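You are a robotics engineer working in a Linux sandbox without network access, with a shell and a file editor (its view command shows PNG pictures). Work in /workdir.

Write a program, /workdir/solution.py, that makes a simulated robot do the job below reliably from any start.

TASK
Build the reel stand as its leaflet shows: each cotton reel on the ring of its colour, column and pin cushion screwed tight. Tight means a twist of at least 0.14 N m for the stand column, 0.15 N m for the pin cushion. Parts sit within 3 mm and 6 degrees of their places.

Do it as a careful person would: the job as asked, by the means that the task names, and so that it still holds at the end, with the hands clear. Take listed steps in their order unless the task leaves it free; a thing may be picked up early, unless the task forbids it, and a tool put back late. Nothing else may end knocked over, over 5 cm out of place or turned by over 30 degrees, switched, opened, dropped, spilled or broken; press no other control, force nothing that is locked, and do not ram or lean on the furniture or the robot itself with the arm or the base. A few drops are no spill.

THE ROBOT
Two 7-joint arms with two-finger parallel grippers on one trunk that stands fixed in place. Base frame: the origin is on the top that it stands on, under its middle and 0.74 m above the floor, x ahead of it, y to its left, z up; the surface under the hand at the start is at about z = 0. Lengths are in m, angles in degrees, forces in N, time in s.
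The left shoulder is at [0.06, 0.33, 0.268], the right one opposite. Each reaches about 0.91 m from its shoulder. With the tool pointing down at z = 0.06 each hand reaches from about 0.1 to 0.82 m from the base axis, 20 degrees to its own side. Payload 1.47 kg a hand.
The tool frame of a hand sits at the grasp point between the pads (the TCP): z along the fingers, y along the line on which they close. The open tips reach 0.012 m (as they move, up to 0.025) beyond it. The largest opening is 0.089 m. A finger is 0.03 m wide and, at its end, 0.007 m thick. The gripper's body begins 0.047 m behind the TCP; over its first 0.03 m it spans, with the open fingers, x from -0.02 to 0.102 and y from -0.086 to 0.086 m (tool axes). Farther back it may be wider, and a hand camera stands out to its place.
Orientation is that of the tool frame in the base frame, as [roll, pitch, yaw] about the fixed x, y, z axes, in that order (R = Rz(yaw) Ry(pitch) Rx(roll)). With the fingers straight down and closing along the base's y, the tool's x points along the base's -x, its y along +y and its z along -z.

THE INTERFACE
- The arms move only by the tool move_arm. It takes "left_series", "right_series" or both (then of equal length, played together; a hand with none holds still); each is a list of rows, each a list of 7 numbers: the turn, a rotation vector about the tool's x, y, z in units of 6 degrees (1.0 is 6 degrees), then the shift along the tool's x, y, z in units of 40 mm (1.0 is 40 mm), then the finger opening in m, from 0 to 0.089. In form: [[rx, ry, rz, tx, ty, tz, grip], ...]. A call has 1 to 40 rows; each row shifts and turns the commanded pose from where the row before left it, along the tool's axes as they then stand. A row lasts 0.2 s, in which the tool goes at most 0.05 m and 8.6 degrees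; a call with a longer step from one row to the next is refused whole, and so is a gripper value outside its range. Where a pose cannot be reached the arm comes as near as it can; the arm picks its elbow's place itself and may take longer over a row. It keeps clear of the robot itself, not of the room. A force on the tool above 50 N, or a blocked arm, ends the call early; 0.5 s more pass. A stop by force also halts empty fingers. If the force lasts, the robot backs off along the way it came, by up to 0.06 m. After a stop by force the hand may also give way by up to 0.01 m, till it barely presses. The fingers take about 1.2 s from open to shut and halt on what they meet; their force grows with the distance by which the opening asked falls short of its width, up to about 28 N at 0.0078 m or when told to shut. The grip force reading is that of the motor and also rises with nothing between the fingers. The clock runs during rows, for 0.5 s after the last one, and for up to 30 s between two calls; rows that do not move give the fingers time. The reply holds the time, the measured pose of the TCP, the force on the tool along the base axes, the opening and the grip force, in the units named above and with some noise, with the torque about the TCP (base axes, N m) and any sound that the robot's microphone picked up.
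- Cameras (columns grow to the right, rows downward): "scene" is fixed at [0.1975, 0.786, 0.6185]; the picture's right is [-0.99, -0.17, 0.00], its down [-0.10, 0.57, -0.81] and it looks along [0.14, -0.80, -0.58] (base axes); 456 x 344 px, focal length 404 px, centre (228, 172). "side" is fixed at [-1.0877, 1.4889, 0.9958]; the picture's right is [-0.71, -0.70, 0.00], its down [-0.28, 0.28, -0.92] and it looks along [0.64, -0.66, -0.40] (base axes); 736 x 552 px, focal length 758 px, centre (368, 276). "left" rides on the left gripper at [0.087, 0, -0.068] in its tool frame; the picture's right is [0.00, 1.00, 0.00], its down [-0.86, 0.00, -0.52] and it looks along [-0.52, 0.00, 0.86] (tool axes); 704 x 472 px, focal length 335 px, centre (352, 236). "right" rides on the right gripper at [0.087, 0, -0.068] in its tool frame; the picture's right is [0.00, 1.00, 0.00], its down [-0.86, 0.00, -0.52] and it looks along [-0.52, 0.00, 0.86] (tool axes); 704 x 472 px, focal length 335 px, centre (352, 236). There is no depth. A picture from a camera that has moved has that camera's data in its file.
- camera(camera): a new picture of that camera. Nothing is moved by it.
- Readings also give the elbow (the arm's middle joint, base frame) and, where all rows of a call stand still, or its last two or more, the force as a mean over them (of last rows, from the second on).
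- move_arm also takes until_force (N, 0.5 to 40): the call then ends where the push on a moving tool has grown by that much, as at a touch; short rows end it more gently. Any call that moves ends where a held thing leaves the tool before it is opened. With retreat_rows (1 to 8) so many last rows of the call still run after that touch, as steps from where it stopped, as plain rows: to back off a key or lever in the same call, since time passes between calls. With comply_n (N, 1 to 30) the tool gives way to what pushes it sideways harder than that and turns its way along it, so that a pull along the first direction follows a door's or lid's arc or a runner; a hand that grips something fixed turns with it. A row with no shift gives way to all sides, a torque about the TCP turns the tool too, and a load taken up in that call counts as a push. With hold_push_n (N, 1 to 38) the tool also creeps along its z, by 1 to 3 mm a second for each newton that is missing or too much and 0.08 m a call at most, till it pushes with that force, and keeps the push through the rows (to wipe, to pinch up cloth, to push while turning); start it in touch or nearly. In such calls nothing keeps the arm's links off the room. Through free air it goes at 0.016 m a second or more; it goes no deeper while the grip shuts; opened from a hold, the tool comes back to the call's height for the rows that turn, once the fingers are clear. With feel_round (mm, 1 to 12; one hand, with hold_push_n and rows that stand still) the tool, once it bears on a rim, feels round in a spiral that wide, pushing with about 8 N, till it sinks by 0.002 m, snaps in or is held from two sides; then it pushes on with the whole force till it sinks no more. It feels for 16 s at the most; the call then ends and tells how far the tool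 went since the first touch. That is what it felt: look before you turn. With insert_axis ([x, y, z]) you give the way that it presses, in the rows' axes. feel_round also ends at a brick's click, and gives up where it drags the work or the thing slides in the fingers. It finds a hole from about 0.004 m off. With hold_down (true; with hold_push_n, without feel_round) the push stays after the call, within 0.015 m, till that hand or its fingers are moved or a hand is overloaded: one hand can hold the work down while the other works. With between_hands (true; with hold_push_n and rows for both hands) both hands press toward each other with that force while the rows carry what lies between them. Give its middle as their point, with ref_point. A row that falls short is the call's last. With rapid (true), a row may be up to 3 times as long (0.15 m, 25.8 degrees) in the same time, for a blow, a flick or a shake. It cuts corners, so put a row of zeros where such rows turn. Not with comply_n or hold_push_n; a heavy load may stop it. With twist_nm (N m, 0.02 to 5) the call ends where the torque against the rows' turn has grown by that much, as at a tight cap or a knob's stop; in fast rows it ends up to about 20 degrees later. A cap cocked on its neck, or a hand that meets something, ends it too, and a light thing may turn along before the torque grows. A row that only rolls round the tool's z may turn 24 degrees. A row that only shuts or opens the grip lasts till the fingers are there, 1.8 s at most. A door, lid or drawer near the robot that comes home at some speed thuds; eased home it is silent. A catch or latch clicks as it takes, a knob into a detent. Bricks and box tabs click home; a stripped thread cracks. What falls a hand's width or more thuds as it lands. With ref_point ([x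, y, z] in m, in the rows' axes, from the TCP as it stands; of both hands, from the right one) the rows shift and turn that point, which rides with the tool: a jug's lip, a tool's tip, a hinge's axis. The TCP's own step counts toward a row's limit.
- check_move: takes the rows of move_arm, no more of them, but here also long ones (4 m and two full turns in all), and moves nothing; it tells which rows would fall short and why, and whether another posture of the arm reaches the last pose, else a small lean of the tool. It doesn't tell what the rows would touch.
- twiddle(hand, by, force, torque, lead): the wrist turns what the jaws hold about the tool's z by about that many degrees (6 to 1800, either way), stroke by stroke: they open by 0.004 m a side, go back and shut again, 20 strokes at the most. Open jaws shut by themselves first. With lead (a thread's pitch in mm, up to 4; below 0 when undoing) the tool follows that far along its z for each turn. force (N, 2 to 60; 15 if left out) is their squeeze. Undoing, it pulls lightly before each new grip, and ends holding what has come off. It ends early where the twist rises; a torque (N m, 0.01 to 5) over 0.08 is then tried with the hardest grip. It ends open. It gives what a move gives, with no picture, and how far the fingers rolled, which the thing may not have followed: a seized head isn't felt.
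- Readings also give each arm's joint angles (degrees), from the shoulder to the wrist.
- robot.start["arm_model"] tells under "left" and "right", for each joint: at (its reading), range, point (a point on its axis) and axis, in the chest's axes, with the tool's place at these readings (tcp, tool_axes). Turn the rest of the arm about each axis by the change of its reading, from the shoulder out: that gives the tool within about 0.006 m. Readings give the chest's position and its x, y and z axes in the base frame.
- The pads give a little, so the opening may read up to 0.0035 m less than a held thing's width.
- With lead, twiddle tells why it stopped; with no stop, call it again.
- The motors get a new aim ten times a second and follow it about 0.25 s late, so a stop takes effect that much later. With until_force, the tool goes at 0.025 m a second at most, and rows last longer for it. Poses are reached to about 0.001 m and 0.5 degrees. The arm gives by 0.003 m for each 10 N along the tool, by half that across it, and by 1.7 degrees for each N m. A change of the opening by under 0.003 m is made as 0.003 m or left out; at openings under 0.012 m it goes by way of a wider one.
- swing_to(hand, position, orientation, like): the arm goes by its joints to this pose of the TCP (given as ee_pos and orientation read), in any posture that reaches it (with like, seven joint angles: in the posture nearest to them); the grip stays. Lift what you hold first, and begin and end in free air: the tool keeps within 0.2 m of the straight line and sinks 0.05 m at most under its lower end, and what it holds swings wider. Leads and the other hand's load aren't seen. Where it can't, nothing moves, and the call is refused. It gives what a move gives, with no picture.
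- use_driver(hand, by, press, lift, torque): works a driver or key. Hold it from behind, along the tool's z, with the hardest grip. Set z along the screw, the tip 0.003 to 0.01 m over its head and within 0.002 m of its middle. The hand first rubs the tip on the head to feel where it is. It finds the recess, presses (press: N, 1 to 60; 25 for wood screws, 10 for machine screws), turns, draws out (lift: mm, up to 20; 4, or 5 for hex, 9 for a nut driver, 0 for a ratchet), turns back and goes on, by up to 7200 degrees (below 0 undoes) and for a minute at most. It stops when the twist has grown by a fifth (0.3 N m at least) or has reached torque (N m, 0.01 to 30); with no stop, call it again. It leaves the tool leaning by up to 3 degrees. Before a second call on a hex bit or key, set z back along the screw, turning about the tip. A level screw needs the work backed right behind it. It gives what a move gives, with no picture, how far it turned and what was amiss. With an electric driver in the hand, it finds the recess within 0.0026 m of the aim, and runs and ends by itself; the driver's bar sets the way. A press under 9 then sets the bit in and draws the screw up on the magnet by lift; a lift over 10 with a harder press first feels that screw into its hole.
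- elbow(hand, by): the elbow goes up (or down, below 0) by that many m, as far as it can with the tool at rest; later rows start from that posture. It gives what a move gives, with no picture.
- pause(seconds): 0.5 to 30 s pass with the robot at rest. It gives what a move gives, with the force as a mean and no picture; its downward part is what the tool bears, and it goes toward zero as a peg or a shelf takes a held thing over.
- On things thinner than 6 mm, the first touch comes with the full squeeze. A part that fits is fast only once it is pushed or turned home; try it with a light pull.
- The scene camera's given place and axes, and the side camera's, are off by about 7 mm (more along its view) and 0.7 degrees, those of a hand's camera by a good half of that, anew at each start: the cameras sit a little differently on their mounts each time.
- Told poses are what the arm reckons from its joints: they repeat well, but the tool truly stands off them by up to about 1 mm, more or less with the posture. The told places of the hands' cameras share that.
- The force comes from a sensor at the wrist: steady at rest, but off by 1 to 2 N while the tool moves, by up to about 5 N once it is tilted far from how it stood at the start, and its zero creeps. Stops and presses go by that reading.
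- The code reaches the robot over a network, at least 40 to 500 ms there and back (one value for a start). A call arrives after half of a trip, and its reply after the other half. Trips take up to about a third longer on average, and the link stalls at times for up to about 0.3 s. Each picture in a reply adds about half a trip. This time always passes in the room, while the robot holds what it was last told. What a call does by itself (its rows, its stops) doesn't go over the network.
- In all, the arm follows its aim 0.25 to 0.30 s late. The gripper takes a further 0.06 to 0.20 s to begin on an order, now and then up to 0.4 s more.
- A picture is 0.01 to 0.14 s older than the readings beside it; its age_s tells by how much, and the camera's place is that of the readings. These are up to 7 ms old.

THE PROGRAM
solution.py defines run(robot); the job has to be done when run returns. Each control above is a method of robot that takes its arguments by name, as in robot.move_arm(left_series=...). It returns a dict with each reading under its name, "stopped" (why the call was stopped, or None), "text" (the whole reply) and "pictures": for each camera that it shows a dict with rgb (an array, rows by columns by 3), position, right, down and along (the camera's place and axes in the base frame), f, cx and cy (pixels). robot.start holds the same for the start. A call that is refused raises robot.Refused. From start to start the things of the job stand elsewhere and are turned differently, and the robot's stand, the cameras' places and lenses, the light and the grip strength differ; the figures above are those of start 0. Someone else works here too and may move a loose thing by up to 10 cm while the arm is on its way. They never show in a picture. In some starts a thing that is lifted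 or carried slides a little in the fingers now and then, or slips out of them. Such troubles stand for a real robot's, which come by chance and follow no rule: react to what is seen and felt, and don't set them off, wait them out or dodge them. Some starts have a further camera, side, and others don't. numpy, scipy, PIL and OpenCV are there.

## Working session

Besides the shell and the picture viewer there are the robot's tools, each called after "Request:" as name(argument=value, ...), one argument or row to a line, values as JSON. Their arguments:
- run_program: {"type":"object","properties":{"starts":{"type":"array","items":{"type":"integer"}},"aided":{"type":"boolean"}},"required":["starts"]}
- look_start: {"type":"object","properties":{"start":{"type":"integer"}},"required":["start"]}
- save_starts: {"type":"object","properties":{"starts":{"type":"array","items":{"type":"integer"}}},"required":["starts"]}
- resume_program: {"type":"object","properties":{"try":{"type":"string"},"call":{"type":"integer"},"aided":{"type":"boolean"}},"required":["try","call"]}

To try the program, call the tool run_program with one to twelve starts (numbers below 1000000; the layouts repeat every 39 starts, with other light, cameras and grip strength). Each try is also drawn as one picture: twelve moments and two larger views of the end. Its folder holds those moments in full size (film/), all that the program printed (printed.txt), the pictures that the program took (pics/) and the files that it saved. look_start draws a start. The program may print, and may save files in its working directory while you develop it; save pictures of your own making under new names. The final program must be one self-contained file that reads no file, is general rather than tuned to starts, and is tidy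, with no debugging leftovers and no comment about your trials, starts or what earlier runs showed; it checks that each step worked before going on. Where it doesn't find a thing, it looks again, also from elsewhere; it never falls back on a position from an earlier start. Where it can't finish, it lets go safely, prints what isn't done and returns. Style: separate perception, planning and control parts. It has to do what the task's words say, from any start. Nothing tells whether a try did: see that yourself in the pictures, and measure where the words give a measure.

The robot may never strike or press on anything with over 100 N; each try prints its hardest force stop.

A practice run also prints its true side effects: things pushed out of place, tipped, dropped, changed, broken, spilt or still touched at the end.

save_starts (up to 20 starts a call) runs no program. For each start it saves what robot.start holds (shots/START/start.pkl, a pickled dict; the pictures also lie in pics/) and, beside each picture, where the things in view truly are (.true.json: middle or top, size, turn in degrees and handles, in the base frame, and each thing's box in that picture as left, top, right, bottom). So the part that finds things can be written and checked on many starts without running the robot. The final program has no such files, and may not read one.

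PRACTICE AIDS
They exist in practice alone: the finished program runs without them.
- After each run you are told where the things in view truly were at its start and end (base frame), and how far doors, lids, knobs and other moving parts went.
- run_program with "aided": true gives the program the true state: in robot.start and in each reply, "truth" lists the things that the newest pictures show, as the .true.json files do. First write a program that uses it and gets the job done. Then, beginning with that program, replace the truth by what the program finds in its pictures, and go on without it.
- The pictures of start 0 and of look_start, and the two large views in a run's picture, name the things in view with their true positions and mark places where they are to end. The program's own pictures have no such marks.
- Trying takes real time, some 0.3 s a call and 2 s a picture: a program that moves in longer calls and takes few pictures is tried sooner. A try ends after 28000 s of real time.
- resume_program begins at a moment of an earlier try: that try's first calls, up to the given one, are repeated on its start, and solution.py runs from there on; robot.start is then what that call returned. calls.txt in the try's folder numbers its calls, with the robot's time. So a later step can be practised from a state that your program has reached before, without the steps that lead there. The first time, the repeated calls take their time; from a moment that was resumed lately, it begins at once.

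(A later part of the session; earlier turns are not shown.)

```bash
SEEN = {"column": 0.42, "pin": 0.36, "reel": 0.40, "thimble": 0.27, "dish": 0.50, "cushion": 0.45}
FIXTURE_SEEN = 0.5


class Lookout:
    """Takes the hands about, and keeps the scene up to date from their cameras."""

    def __init__(self, robot):
        self.scene = Scene()
        self.arms = {name: Arm(robot, name) for name in HANDS}
        self.space = Space(self.scene, self.arms)
        self.planner = Planner(self.space)
        self.sweeps = 0
        self.close_ups = {}

    def travel(self, arm, tool, joints):
        """Swing to the tool pose by a free way, with the other arm out of it."""
        other = self.space.other(arm)
        if np.abs(other.joints - other.waiting).max() > 0.1:
            self.park(other)
        barred = []
        while len(barred) < 4:
            way = self.space.way(arm, joints, barred)
            if way is None:
                break
            try:
                for posture in way:
                    arm.swing(tool if posture is way[-1] else arm.kinematics.tools(posture)[0], posture)
                return
            except Refusal:
                barred.append((arm.joints, posture))
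        raise Setback("there is no free way for the arm")

    def go(self, arm, tool):
        found = self.space.postures(arm, [tool])
        if not found:
            raise Setback("a place is out of reach")
        self.travel(arm, tool, found[0][0])

    def park(self, arm):
        side = 1 if arm.name == "left" else -1
        tool = pose([0.30, 0.54 * side, 0.32], turn(UP, 30 * side) @ POINTING_DOWN)
        if separation(arm.pose, tool)[0] > 0.01:
            self.go(arm, tool)
        arm.waiting = arm.joints

    def look(self, arm):
        arm.pause()
        return View(arm.picture(), arm.camera, arm.pose, arm.opening, self.space.robot_hulls(arm))

    def sweep(self):
        """Views of the whole table; each sweep takes them from other sides than the last."""
        (near, far), views = SWEEPS[self.sweeps % len(SWEEPS)], []
        for name, lanes in SURVEY_LANES.items():
            arm, own = self.arms[name], []
            self.park(self.space.other(arm))
            for (x, azimuth, elevation), y in [(near, y) for y in lanes] + [(far, y) for y in lanes[::-1]]:
                with suppress(Setback):
                    self.go(arm, viewpoint(np.array([x, y, 0]), 0.37, azimuth, elevation))
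                    own.append(self.look(arm))
            if own and not self.sweeps:
                balance_colours(arm.camera, own)
            views += own
        self.sweeps += 1
        if not views:
            raise Setback("the table cannot be seen")
        return views

    def close_views(self, arm, target, count, ignore, distance=0.17, elevations=(56, 68, 80)):
        """Views of a place from several sides."""
        views, azimuths = [], []
        for _ in range(count):
            for tool, joints, azimuth in islice(self.planner.viewpoints(arm, target, distance, elevations, azimuths, ignore), 4):
                with suppress(Setback):
                    self.travel(arm, tool, joints)
                    views.append(self.look(arm))
                    azimuths.append(azimuth)
                    break
        return views

    def survey(self):
        """Find everything, and set each camera's mount right by the foot's rings."""
        scene, views = self.scene, self.sweep()
        scene.parts.clear()
        self.read_fixtures(views)
        scene.parts += [Part("pin", place, colour) for place, colour in zip(scene.pin_places(), COLOURS)]
        scene.parts.append(Part("peg", pose(), fitted=True))
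        scene.move_foot(scene.foot.pose)
        for arm in (self.arms["left"], self.arms["right"]):
            own = [view for view in views if view.camera is arm.camera]
            close = self.close_views(arm, scene.foot.at(FOOT_TOP), 4, scene.stand(), 0.19, (60, 75))
            self.calibrate(arm.camera, own, close)
        foot = scene.foot.pose
        self.read_fixtures(views)
        scene.move_foot(foot)
        for kind, colour in LOOSE_PARTS:
            part = Part(kind, pose(), colour)
            part.pose, _ = find_part(views, scene, part)
            scene.parts.append(part)

    def calibrate(self, camera, far, close):
        scene = self.scene
        fit = fit_outline(far + close, scene.foot, foot_edges, [6, 6, 6, 5, 5, 6], (14, 10, 8, 5, 3, 2, 2), camera=camera)
        if len(close) < 2 or min(fit_outline([view], replace(scene.foot, pose=fit.pose), foot_edges, [0] * 6, (2,)).support
                                 for view in close) < 0.5:
            camera.mount = CAMERA_MOUNT.copy()
            raise Setback("the views of the foot do not agree")
        scene.move_foot(fit.pose)

    def read_fixtures(self, views):
        scene = self.scene
        foot, foot_match = find_foot(Evidence(views))
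        evidence = Evidence(views, [foot])
        board, board_match = find_board(evidence)
        block, block_match = find_block(evidence, board)
        leaflet, leaflet_match = find_leaflet(evidence, board)
        if min(foot_match, board_match) < FIXTURE_SEEN or (not scene.block and min(block_match, leaflet_match) < FIXTURE_SEEN):
            raise Setback("the foot, the board, the pin block or the leaflet was not found")
        for thing, outline in ((board, board_edges), (block, block_edges), (leaflet, leaflet_edges)):
            thing.pose = fit_outline(views, thing, outline, [6, 6, 0, 0, 0, 2]).pose
        stored = [pin for pin in scene.parts if scene.stored(pin)]
        scene.board, scene.foot = board, scene.foot or foot
        scene.leaflet = leaflet if leaflet_match > FIXTURE_SEEN else scene.leaflet
        if block_match > FIXTURE_SEEN - 0.2:
            self.move_block(block, stored)
        if judge_foot(views, scene) < 0.5:
            scene.move_foot(fit_outline(views, foot, foot_edges, [5, 5, 3, 4, 4, 4]).pose)

    def move_block(self, block, stored):
        for pin in stored:
            pin.pose = block.pose @ inverse(self.scene.block.pose) @ pin.pose
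        self.scene.block = block

    def read_foot(self, views, held=(), loose=False):
        """Refit the stand; if it is not where it was, search the views for it. True if it has moved."""
        scene, before = self.scene, self.scene.foot.pose
        on_it = scene.stand()[1:]
        outline, hiding = stand_edges([part for part in on_it if part.kind == "column"]), on_it + list(held)
        spread = [4, 4, 2, 4, 4, 4] if loose else [2, 2, 0.2, 0.1, 0.1, 2]
        fit = fit_outline(views, scene.foot, outline, spread, (9, 5, 3, 2, 2), hiding)
        if fit.support < 0.45:
            found, _ = find_foot(Evidence(views, held), scene.foot.middle[:2] + [[-0.2], [0.2]])
            scene.move_foot(found.pose)
            fit = fit_outline(views, scene.foot, outline, [4, 4, 1, 2, 2, 4], (9, 5, 3, 2, 2), hiding)
        if fit.support < 0.45 or fit.count < 25:
            scene.move_foot(before)
            raise Setback("the foot is not to be seen")
        scene.move_foot(fit.pose)
        return separation(before, fit.pose)[0] > 6 * MM or separation(before, fit.pose)[1] > 6

    def look_at_foot(self, loose=False):
        scene = self.scene
        for arm in self.arms_near(scene.foot):
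            views = self.close_views(arm, scene.foot.at(FOOT_TOP), 3, scene.stand(), 0.24, (60, 72))
            if len(views) > 1:
                self.read_foot(views, loose=loose)
                return views
        raise Setback("the foot cannot be looked at")

    def arms_near(self, part):
        """The arms, the one better placed for the part first."""
        def cost(arm):
            distance = np.linalg.norm((arm.kinematics.shoulder - part.middle)[:2])
            return abs(distance - 0.42) + 0.08 * (np.abs(arm.joints - arm.waiting).max() < 0.1)

        return sorted(self.arms.values(), key=cost)

    def inspect(self, part):
        """Look closely, from two sides, round where the part was. True if it is there."""
        scene, views = self.scene, []
        for arm in self.arms_near(part):
            views += self.close_views(arm, part.middle, 2 - len(views), [part])
        if not views:
            return False
        place, match = find_part(views, scene, part, part.middle[:2] + [[-0.15], [0.15]], [part.middle])
        on_mate, mate_match = find_on_mates(views, scene, part)
        if mate_match > match - 0.03:
            place, match = on_mate, mate_match
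        if match < SEEN[part.kind]:
            return False
        moved = np.linalg.norm(carry(place, part.shape.middle) - part.middle) > 0.04
        part.pose, self.close_ups = straightened(scene, replace(part, pose=place)), {part: views}
        return self.inspect(part) if moved else True

    def locate(self, part):
        """Find a part that is not on the stand: where it was, else anywhere on the table."""
        if self.inspect(part):
            return
        views = self.sweep()
        self.read_fixtures(views)
        for other in self.scene.parts:
            if other is not part and not other.fitted and not self.scene.stored(other) \
                    and judge(views, other, self.scene.things(but=[other, part])) < SEEN[other.kind]:
                place, match = find_part(views, self.scene, other)
                other.pose = place if match > SEEN[other.kind] else other.pose
        for place, match in sorted([find_part(views, self.scene, part), find_on_mates(views, self.scene, part)],
                                   key=lambda found: -found[1]):
            if match > SEEN[part.kind] - 0.1:
                part.pose = place
                if self.inspect(part):
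                    return
        raise Setback("it was not found")

    def confirm(self, arm, part):
        """A last look from above the part, just before the hand goes down to it."""
        scene, view = self.scene, self.look(arm)
        others = scene.things(but=[part])
        if scene.stored(part):
            fit = fit_outline([view], scene.block, block_edges, [2, 2, 0.3, 0, 0, 1], (6, 3, 2), scene.parts)
            self.move_block(replace(scene.block, pose=fit.pose), [pin for pin in scene.parts if scene.stored(pin)])
            trial, least = part, 0.2
        else:
            trial, _ = polished(self.close_ups.get(part, []) + [view], part, part.pose, others, (2, 2, 2, 3, 3, 0))
            least = SEEN[part.kind] - 0.05
        if polished([view], trial, trial.pose, others, (0.7, 0.7, 0.7, 1, 1, 0))[1] < least:
            raise Setback("it is not where it was")
        part.pose = straightened(scene, trial)

    def read_load(self, arm):
        """See how the held part lies in the fingers."""
        part, view = arm.load, self.look(arm)
        if not arm.holding:
            raise Setback("it slipped out of the fingers")
        hold, match = find_in_hand(view, part, arm.grasp.hold)
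        if match > SEEN[part.kind] - 0.15:
            arm.grasp = replace(arm.grasp, hold=hold)
        part.pose = arm.pose @ arm.grasp.hold
        return view

    def is_home(self, views, part):
        """Whether the views show the part in its seat."""
        place, match = find_on_mates(views, self.scene, part)
        offset = carry(inverse(self.scene.seat(part)), carry(place, part.shape.middle)) - part.shape.middle
        return match > SEEN[part.kind] - 0.08 and np.abs(offset).max() < 2.8 * MM \
            and angle_between(place[:3, 2], self.scene.foot.axis) < 6
EOF
cat >> src/c3_parts.py <<'EOF'


def straightened(scene, part):
    """The part's pose, without the small tilt that cannot be there if it stands on a level floor."""
    level = np.ptp(scene.floor(carry(part.pose, 0.5 * part.shape.radius * spokes(1, 1)))) < MM
    stands = level and part.tilt < (3 if part.kind == "dish" else 8) and hovering(scene, part) < 3 * MM
    return centred(part.shape, part.middle, UP) if stands and not scene.stored(part) else part.pose


def judge_foot(views, scene):
    return fit_outline(views, scene.foot, foot_edges, [1, 1, 1, 0.5, 0.5, 1], (3, 2), scene.stand()[1:]).support
EOF
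cat > src/h_handle.py <<'EOF'
# =============================================================================
# Control: taking, setting down, fitting and screwing
# =============================================================================

class Handler:
    """The moves that touch a part. Each checks its outcome and raises a Setback if that is amiss."""

    def __init__(self, lookout):
        self.lookout, self.scene, self.planner = lookout, lookout.scene, lookout.planner

    def approach(self, arm, reach):
        self.planner.failed.append((arm, reach.tool))
        self.lookout.travel(arm, reach.above, reach.joints)

    def close_on(self, arm, part, grasp, tool):
        """From above the tool pose, go down and shut the fingers on the part."""
        above = shifted(tool, HOVER * UP)
        arm.grip = grasp.opening
        arm.glide(above, rest=5)
        if not arm.move(tool, step=0.004, until_force=7) and separation(arm.pose, tool)[0] > 2.5 * MM:
            raise Setback("the fingers met something on their way down")
        arm.set_grip(0.0)
        found = inverse(arm.pose) @ part.pose
        hold = pose(found[:3, 3] * [1, 0, 1], axes_along(found[:3, 2] * [1, 0, 1], grasp.hold[:3, 0]))
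        arm.load, arm.grasp = part, replace(grasp, hold=hold)
        if not arm.holding:
            arm.load = None
            arm.set_grip(grasp.opening)
            raise Setback("the fingers did not close on it as they should")

    def take(self, plan, part):
        arm, grasp = plan.arm, plan.grasp
        self.approach(arm, plan.reach)
        self.lookout.confirm(arm, part)
        self.close_on(arm, part, grasp, grasp.aligned(plan.reach.tool, part.pose))
        arm.glide(shifted(arm.aim, HOVER * UP), step=0.012)

    def release(self, arm, way_out, slack=0.014):
        part = arm.load
        part.pose, arm.load = arm.pose @ arm.grasp.hold, None
        arm.set_grip(min(arm.grasp.width + slack, WIDE_OPEN))
        self.withdraw(arm, way_out)

    @staticmethod
    def withdraw(arm, way_out):
        arm.glide(shifted(arm.aim, way_out), step=0.012)
        arm.set_grip(WIDE_OPEN)

    def set_down(self, arm, tilt):
        """Put the load on a free place of the board, at the given tilt."""
        part = arm.load
        reach = self.planner.to_floor(arm, part, arm.grasp, tilt)
        if not reach:
            raise Setback("there is no place to set it down")
        meant = reach.tool @ arm.grasp.hold
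        self.approach(arm, reach)
        self.lookout.read_load(arm)
        tool = arm.grasp.aligned(reach.tool, meant)
        arm.glide(shifted(tool, 8 * MM * UP), step=0.012)
        arm.move(shifted(tool, -8 * MM * UP), step=MM, until_force=3.5)
        self.release(arm, HOVER * UP)

    def bring_over_seat(self, arm):
        """Carry the load to above the stand and look; the way out from its seat."""
        part = arm.load
        for _ in range(4):
            reach = self.planner.to_seat(arm, part, arm.grasp)
            if not reach:
                raise Setback("it cannot be brought to its seat as it is held")
            before = arm.grasp.hold
            self.approach(arm, reach)
            view = self.lookout.read_load(arm)
            foot_moved = self.lookout.read_foot([view], [part])
            if part.kind == "reel" and self.recolour(view, part):
                continue
            if not foot_moved and separation(before, arm.grasp.hold)[1] < 5:
                return reach.above[:3, 3] - reach.tool[:3, 3]
        raise Setback("the part or the stand keeps moving")

    def recolour(self, view, reel):
        """If the held reel is clearly of another colour than was thought, swap the two names."""
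        colour, share = thread_colour([view], reel, ())
        twin = next(other for other in self.scene.all("reel") if other.colour == colour)
        if twin is reel or twin.fitted or share < 0.6:
            return False
        reel.colour, twin.colour = twin.colour, reel.colour
        return True

    def insert(self, arm):
        """Bring the load onto its mate, down to its seat or to where its thread begins; the way out from there."""
        part, scene = arm.load, self.scene
        way_out, fitting = self.bring_over_seat(arm), FITTINGS[arm.load.kind]
        for attempt in range(3):
            if attempt or np.linalg.norm(way_out) > look_height(part) + 0.02:
                arm.glide(arm.grasp.aligned(arm.aim, scene.seat(part, look_height(part))), step=0.005, until_force=8)
                if self.lookout.read_foot([self.lookout.read_load(arm)], [part]):
                    raise Setback("the stand has moved")
            arm.glide(arm.grasp.aligned(arm.aim, scene.seat(part, fitting.entry + 8 * MM)), step=0.008, rest=1)
            if self.press_home(arm, fitting):
                return way_out
        raise Setback("it does not go onto its mate")

    def press_home(self, arm, fitting):
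        home = arm.grasp.aligned(arm.aim, self.scene.seat(arm.load, fitting.thread))
        axis = self.scene.foot.axis

        def gap():
            return (arm.pose[:3, 3] - home[:3, 3]) @ axis

        arm.move(shifted(home, -3 * MM * axis), step=1.5 * MM, until_force=5)
        if gap() > 2 * MM and arm.holding:
            arm.move(rest=6, hold_push_n=9, feel_round=4, insert_axis=(-axis @ arm.pose[:3, :3]).tolist())
        if not arm.holding:
            raise Setback("it slipped out of the fingers")
        return gap() < (2.5 * MM if fitting.thread else fitting.entry - 7 * MM)

    def screw(self, arm):
        """Screw the load, which rests on its thread, tight; the fingers end open round it."""
        part, fitting = arm.load, FITTINGS[arm.load.kind]
        true_grasp = top_grasps(part)[0]
        coaxial = true_grasp.aligned(arm.aim, self.scene.seat(part, fitting.thread))
        part.pose, arm.load = self.scene.seat(part), None
        if np.linalg.norm(np.cross((arm.pose - coaxial)[:3, 3], part.axis)) > 1.2 * MM or separation(arm.pose, coaxial)[1] > 2:
            arm.set_grip(true_grasp.opening)
            arm.glide(coaxial, step=0.003, swivel=2, rest=1)
        left, confirmed = 360 * (fitting.thread / fitting.pitch + 3), 0
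        while left > 0 and confirmed < 2:
            rolled, tight = arm.twiddle(40 if confirmed else 540, fitting.pitch, TIGHT, 12)
            confirmed = confirmed + 1 if tight else 0
            left -= max(rolled, 40)
        if confirmed < 2:
            raise Setback("it does not get tight")

    def fit(self, arm):
        """Put the load on the stand and see that it is home."""
        part = arm.load
        way_out = self.insert(arm)
        if FITTINGS[part.kind].thread:
            self.screw(arm)
            self.withdraw(arm, way_out + 0.02 * UP)
        else:
            self.release(arm, way_out, slack=0.007)
        part.pose = self.scene.seat(part)
        view = self.lookout.look(arm)
        with suppress(Setback):
            self.lookout.read_foot([view], [part])
        if not self.lookout.is_home([view], part) and not self.lookout.is_home(self.lookout.look_at_foot(), part):
            raise Setback("it is not home")
        part.pose, part.fitted = self.scene.seat(part), True

    def drag_foot(self, shift):
        foot, plan = self.scene.foot, self.planner.plan_drag(shift)
        if not plan:
            raise Setback("its stud cannot be reached")
        arm = plan.arm
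        self.approach(arm, plan.reach)
        if self.lookout.read_foot([self.lookout.look(arm)]):
            raise Setback("it has moved")
        end = foot.at(0) + shift
        end[2] = BOARD_SIZE[2] * (self.scene.inside_board(end) > 0)
        self.close_on(arm, foot, plan.grasp, plan.grasp.aligned(plan.reach.tool, foot.pose))
        try:
            arm.move(arm.grasp.aligned(arm.aim, pose(end)), step=0.003, swivel=1, rest=2, until_force=35)
        finally:
            before, held, arm.load = foot.pose, arm.pose @ arm.grasp.hold, None
            self.scene.move_foot(pose(held[:3, 3], axes_along(held[:3, 2], before[:3, 0])))
            arm.set_grip(plan.grasp.opening)
        self.withdraw(arm, HOVER * UP)

    def recover(self):
        """After a setback: have both hands empty, open and well above the table."""
        for arm in self.lookout.arms.values():
            part = arm.load
            if part:
                arm.pause()
                part.pose = arm.pose @ arm.grasp.hold
            if arm.holding:
                self.rise(arm)
                for tilt in (90,) if part.kind == "pin" else (next_tilt(part), 90, part.tilt):
                    with suppress(Setback):
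                        if arm.holding:
                            self.set_down(arm, tilt)
            if arm.holding:
                arm.move(shifted(arm.aim, -arm.pose[2, 3] * UP), step=0.003, until_force=4)
                arm.set_grip(arm.grasp.opening)
            if arm.load:
                part.pose = rest_pose(part.shape, self.scene, carry(arm.pose @ arm.grasp.hold, part.shape.middle), 0, 90)
                arm.load = None
            self.rise(arm)
            arm.set_grip(WIDE_OPEN)

    @staticmethod
    def rise(arm):
        arm.aim = arm.pose if separation(arm.pose, arm.aim)[0] > 6 * MM else arm.aim
        if arm.pose[2, 3] < 0.2:
            arm.move(shifted(arm.aim, (0.22 - arm.pose[2, 3]) * UP), step=0.012)
EOF
cat > src/i_build.py <<'EOF'
# =============================================================================
# The job
# =============================================================================

class Builder:
    """Goes through the leaflet's steps in their order."""

    TRIES = 6

    def __init__(self, robot):
        self.lookout = Lookout(robot)
        self.handler = Handler(self.lookout)
        self.scene, self.planner = self.lookout.scene, self.lookout.planner
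        self.doubted = set()

    def attempt(self, name, action, *arguments):
        """Do something; after a setback, clear the hands and tell so."""
        try:
            action(*arguments)
        except Setback as setback:
            print(f"Setback with {name}: {setback}.")
            with suppress(Setback):
                self.handler.recover()
            return False
        self.planner.failed.clear()
        return True

    def lay_foot_flat(self):
        shift = self.planner.foot_shift()
        if shift is not None:
            try:
                self.handler.drag_foot(shift)
            finally:
                self.handler.recover()
                self.lookout.look_at_foot(loose=True)
        if self.scene.foot.tilt > 2.5:
            raise Setback("it does not lie flat")

    def make_room(self, part):
        """Move the nearest loose neighbour of a part that cannot be taken."""
        neighbours = [other for other in self.scene.parts if other is not part and not other.fitted and other.kind != "pin"]
        neighbour = min(neighbours, key=lambda other: part.distance(other.hull()).min(), default=None)
        if neighbour and part.distance(neighbour.hull()).min() < 0.06:
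            self.lookout.locate(neighbour)
            plan = self.planner.plan_move(neighbour)
            if plan:
                self.handler.take(plan, neighbour)
                self.handler.set_down(plan.arm, plan.tilt)
                return
        raise Setback("there is no way to take it")

    def mount(self, part):
        """Bring a part onto the stand, first turning it upright if need be."""
        scene, doubted = self.scene, part in self.doubted
        self.doubted.add(part)
        for _ in range(5):
            if doubted or not scene.stored(part):
                self.lookout.locate(part)
            if doubted and not FITTINGS[part.kind].thread and self.lookout.is_home(self.lookout.close_ups[part], part):
                part.pose, part.fitted = scene.seat(part), True
                return
            plan = self.planner.plan(part)
            if not plan:
                self.make_room(part)
                continue
            self.handler.take(plan, part)
            if plan.tilt is None:
                self.handler.fit(plan.arm)
                return
            self.handler.set_down(plan.arm, plan.tilt)
        raise Setback("it does not stay upright")

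    def mount_all(self, kind):
        for _ in range(self.TRIES):
            for part in self.scene.all(kind):
                if not part.fitted:
                    self.attempt(f"the {part.name}", self.mount, part)
        return all(part.fitted for part in self.scene.all(kind))

    def check_stand(self):
        views = self.lookout.look_at_foot()
        for part in self.scene.parts:
            if part.kind in ("reel", "thimble", "dish", "cushion") and not self.lookout.is_home(views, part):
                print(f"The {part.name} does not seem to be home.")

    def build(self):
        """Returns what is not done."""
        if not any(self.attempt("the survey", self.lookout.survey) for _ in range(3)):
            return ["everything, as the parts were not found"]
        any(self.attempt("the foot", self.lay_foot_flat) for _ in range(3))
        if all(map(self.mount_all, FITTINGS)):
            self.attempt("the last check", self.check_stand)
        return [f"the {part.name}" for kind in FITTINGS for part in self.scene.all(kind) if not part.fitted]

    def clear_hands(self):
        for arm in sorted(self.lookout.arms.values(), key=lambda arm: -np.abs(arm.joints - arm.waiting).max()):
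            self.attempt(f"clearing the {arm.name} hand", self.lookout.park, arm)


def run(robot):
    builder = Builder(robot)
    missing = builder.build()
    builder.clear_hands()
    print("Not done: " + ", ".join(missing) + "." if missing else "The reel stand is built.")
EOF
sed -i 's/^from dataclasses import dataclass, field, replace/from contextlib import suppress\nfrom dataclasses import dataclass, field, replace\nfrom itertools import islice/' src/a_base.py
cat > exp/common.py <<'EOF'
# ---- development helpers
import pickle, json, re, time as _time, traceback
np.set_printoptions(precision=4, suppress=True, linewidth=160)
KINDS={'round stand foot':'foot','reel pin':'pin','cotton reel':'reel','steel thimble':'thimble','button dish':'dish','stand column':'column','pin cushion':'cushion'}
def note(arm):
    return [l for l in arm.reply['text'].split('\n') if not re.match(r'(left|right)[_ ]|chest|time',l)]
def true_part(t,azimuth=None):
    k=KINDS[t['name']]; c=np.array(t['centre'])
    az=t['yaw'] if azimuth is None else azimuth
    a=heading(az)*np.sin(np.radians(t['tilt']))+UP*np.cos(np.radians(t['tilt']))
    R=axes_along(a,heading(t['yaw']+90))
    return Part(k,pose(c-a*t['size'][2]/2,R))
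def true_scene(things):
    sc=Scene()
    sc.parts=[true_part(t) for t in things if t['name'] in KINDS]
    sc.foot=sc.all('foot')[0]; sc.parts.remove(sc.foot)
    pins=sorted(sc.all('pin'),key=lambda p:p.pose[1,3]); mid=pins[2].pose[:3,3]; d=unit(pins[-1].pose[:3,3]-pins[0].pose[:3,3])
    R=turn(UP,bearing(d)-90)
    sc.block=Box(pose([mid[0],mid[1],0.009],R),BLOCK_SIZE)
    sc.board=Box(pose(mid*[1,1,0]-R@[0.075,0.205,0],R),BOARD_SIZE)
    lf=[t for t in things if 'leaflet' in t['name']]
    if lf:
        R2=turn(UP,lf[0]['yaw']+90); sc.leaflet=Leaflet(pose(np.array(lf[0]['centre'])*[1,1,0]-R2@[0.0965,0,0],R2))
    else: sc.leaflet=Leaflet(pose(carry(sc.board.pose,[0.165,-0.03,0])))
    return sc
def scene_state(sc):
    return dict(board=sc.board and sc.board.pose,block=sc.block and sc.block.pose,leaflet=sc.leaflet and sc.leaflet.pose,foot=sc.foot and sc.foot.pose,parts=[(p.kind,p.pose,p.colour,p.fitted) for p in sc.parts])
def set_scene(sc,s):
    if s['board'] is not None: sc.board,sc.block,sc.leaflet,sc.foot=Box(s['board'],BOARD_SIZE),Box(s['block'],BLOCK_SIZE),Leaflet(s['leaflet']),Part('foot',s['foot'])
    sc.parts[:]=[Part(*p) for p in s['parts']]
    return sc
EOF
cat > dry.py <<'EOF'
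from lib import *
import sys,time
START=pickle.load(open('shots/0/start.pkl','rb'))
class FakeRobot:
    class Refused(Exception): pass
    def __init__(s,st): s.start=st
N=dict(sw=0)
def f_move(self,*T,**o):
    for t in T:
        n=int(separation(self.aim,t)[0]/0.03)+1; a=self.aim
        for k in range(1,n+1):
            q,ok=self.kinematics.solve(between(a,t,k/n),self.joints[None],margin=0.02); self.joints=q[0]
        if not ok[0]: print('   MOVE SHORT',t[:3,3])
        self.aim=self.pose=t
    self.opening=self.grip if self.grip>0 else 0.03; self.stopped=None
    return True
def f_swing(self,t,q): self.joints=q; self.aim=self.pose=t; N['sw']+=1
Arm.move=f_move; Arm.swing=f_swing; Arm.pause=lambda s,x=0:None; Arm.holding=property(lambda s:bool(s.load)); Arm.twiddle=lambda s,*a:(0,True)
Lookout.look=lambda s,a:None; Lookout.confirm=lambda *a:None; Lookout.is_home=lambda *a:True; Lookout.read_foot=lambda *a,**k:False
def rl(s,arm): arm.load.pose=arm.pose@arm.grasp.hold
Lookout.read_load=rl; Handler.recolour=lambda *a:False
def insp(s,part):
    v=[]
    for arm in s.arms_near(part): v+=s.close_views(arm,part.middle,2-len(v),[part])
    if len(v)<2: print('   only',len(v),'views of',part.name,part.middle)
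    s.close_ups={part:v}; return True
Lookout.inspect=insp
def ph(s,arm,f): arm.move(arm.grasp.aligned(arm.aim,s.scene.seat(arm.load,f.thread))); return True
Handler.press_home=ph
_sd=Handler.set_down
def sd(s,arm,tilt):
    p=arm.load; _sd(s,arm,tilt); p.pose=rest_pose(p.shape,s.scene,p.middle,bearing(p.axis),tilt)
Handler.set_down=sd
_plan=Planner.plan
def plan(s,part):
    t=time.time(); p=_plan(s,part); t=time.time()-t
    if not p: print('   NO PLAN',part.name,part.middle,round(part.tilt),round(t,1))
    elif p.cost>5 or t>6 or (p.tilt is not None and part.tilt<25): print('   plan',part.name,part.middle,round(part.tilt),'->',p.tilt,p.arm.name,'cost %.1f lean %.0f t %.1f'%(p.cost,p.grasp.lean,t))
    return p
Planner.plan=plan
import json
def layout(k,rng):
    tr={}
    for f in glob.glob(f'shots/{k}/pics/*.true.json')+glob.glob(f'shots/{k}/*.true.json'):
        j=json.load(open(f)); j=j if isinstance(j,list) else j.get('things',j)
        for t in j: tr[(t['name'],tuple(t['centre']))]=t
    ts=true_scene(list(tr.values()))
    for p,c in zip(sorted(ts.all('pin'),key=lambda p:p.pose[1,3]),COLOURS): p.colour=c
    for p,c in zip(ts.all('reel'),COLOURS): p.colour=c
    if ts.foot.tilt>2: ts.foot.pose=pose(ts.foot.middle*[1,1,0]+[0.002,0,0.008],axes_along(turn(EY,-6)@UP,ts.foot.pose[:3,0]))
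    for p in ts.parts:
        if p.tilt>3:
            m,best=p.middle,None
            for az in rng.permutation(72)*5:
                q=replace(p,pose=rest_pose(p.shape,ts,m,az,p.tilt)); pts=np.vstack([q.hull(),np.linspace(q.at(0),q.at(q.shape.height),8)])
                c=max(0,abs(q.middle[2]-m[2])-0.0015)+max(0,-min(o.distance(pts).min() for o in ts.things([p])))
                if best is None or c<best[0]-1e-4: best=(c,q.pose)
            p.pose=best[1]
    return ts
if __name__=='__main__':
  for k in map(int,sys.argv[1:]):
    t0=time.time(); N['sw']=0; ts=layout(k,np.random.default_rng(k)); b=Builder(FakeRobot(pickle.load(open(f'shots/{k}/start.pkl','rb')))); b.TRIES=2
    set_scene(b.scene,scene_state(ts)); b.scene.parts.append(Part('peg',pose(),fitted=True)); b.scene.move_foot(b.scene.foot.pose)
    lo=b.lookout; print('layout',k,'shift',b.planner.foot_shift())
    lo.park(lo.arms['left']); lo.park(lo.arms['right']); lo.survey=lambda:None
    m=b.build(); b.clear_hands(); print('   missing',m,'swings',N['sw'],'t',round(time.time()-t0),flush=True)
EOF
python3 - <<'EOF'
s=open('/workdir/lib.py').read()
s=s[:s.index('from PIL import Image')]
open('/workdir/lib.py','w').write(s)
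EOF
export OMP_NUM_THREADS=1 OPENBLAS_NUM_THREADS=1; timeout 500 python3 dry.py 0 7 3 37
```

```text
layout 0 shift [ 0.046 -0.006  0.   ]
   plan column [0.337  0.333  0.0249] 91 -> 0 left cost 4.8 lean 38 t 7.1
   plan dish [0.204  0.234  0.0176] 12 -> 0 right cost 3.2 lean 14 t 13.2
Setback with the dish: there is no free way for the arm.
   only 0 views of dish [0.2587 0.2393 0.0488]
   only 0 views of cushion [ 0.388 -0.26   0.038]
Setback with the cushion: there is no free way for the arm.
   only 0 views of cushion [ 0.388 -0.26   0.038]
Setback with the cushion: there is no free way for the arm.
Setback with clearing the right hand: there is no free way for the arm.
   missing ['the cushion'] swings 72 t 57
layout 7 shift None
   plan column [0.277  0.26   0.0249] 91 -> 0 left cost 10.0 lean 60 t 13.1
Setback with the column: there is no free way for the arm.
   only 0 views of column [0.2624 0.274  0.0257]
   plan column [0.2624 0.274  0.0257] 90 -> 0 left cost 6.0 lean 60 t 1.0
Setback with the column: there is no free way for the arm.
Setback with clearing the right hand: there is no free way for the arm.
   missing ['the column', 'the pin for the purple ring', 'the pin for the blue ring', 'the pin for the green ring', 'the pin for the yellow ring', 'the pin for the red ring', 'the red reel', 'the yellow reel', 'the green reel', 'the blue reel', 'the purple reel', 'the thimble', 'the dish', 'the cushion'] swings 13 t 20
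layout 3 shift None
   plan column [0.464  0.046  0.0249] 91 -> 0 left cost 7.6 lean 53 t 3.4
   plan dish [0.194  0.229  0.0183] 13 -> 0 right cost 3.3 lean 14 t 15.0
Setback with the cushion: there is no free way for the arm.
Setback with the cushion: there is no free way for the arm.
Setback with clearing the left hand: there is no free way for the arm.
   missing ['the cushion'] swings 95 t 63
layout 37 shift None
   plan column [0.277  0.306  0.0225] 88 -> 0 left cost 5.5 lean 59 t 3.4
   plan blue reel [ 0.216 -0.374  0.022] 0 -> 0 left cost 2.7 lean 15 t 21.6
Setback with the blue reel: there is no free way for the arm.
   only 0 views of purple reel [ 0.321 -0.365  0.022]
Setback with the purple reel: there is no free way for the arm.
   only 0 views of blue reel [ 0.2579 -0.2733  0.0238]
   only 0 views of purple reel [ 0.321 -0.365  0.022]
   only 0 views of thimble [ 0.132  -0.163   0.0095]
   NO PLAN thimble [ 0.132  -0.163   0.0095] 90 3.1
Setback with the thimble: there is no way to take it.
   only 0 views of thimble [ 0.132  -0.163   0.0095]
   only 0 views of dish [0.238 0.149 0.019]
Setback with the dish: there is no free way for the arm.
   only 0 views of dish [0.238 0.149 0.019]
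   only 0 views of cushion [ 0.042  -0.211   0.0224]
   plan cushion [ 0.042  -0.211   0.0224] 73 -> 0 left cost 6.2 lean 66 t 4.0
Setback with the cushion: there is no free way for the arm.
   only 0 views of cushion [ 0.042  -0.211   0.0224]
   plan cushion [ 0.042  -0.211   0.0224] 73 -> 0 left cost 7.7 lean 52 t 3.9
Setback with the cushion: there is no free way for the arm.
Setback with clearing the left hand: there is no free way for the arm.
   missing ['the cushion'] swings 48 t 109
```

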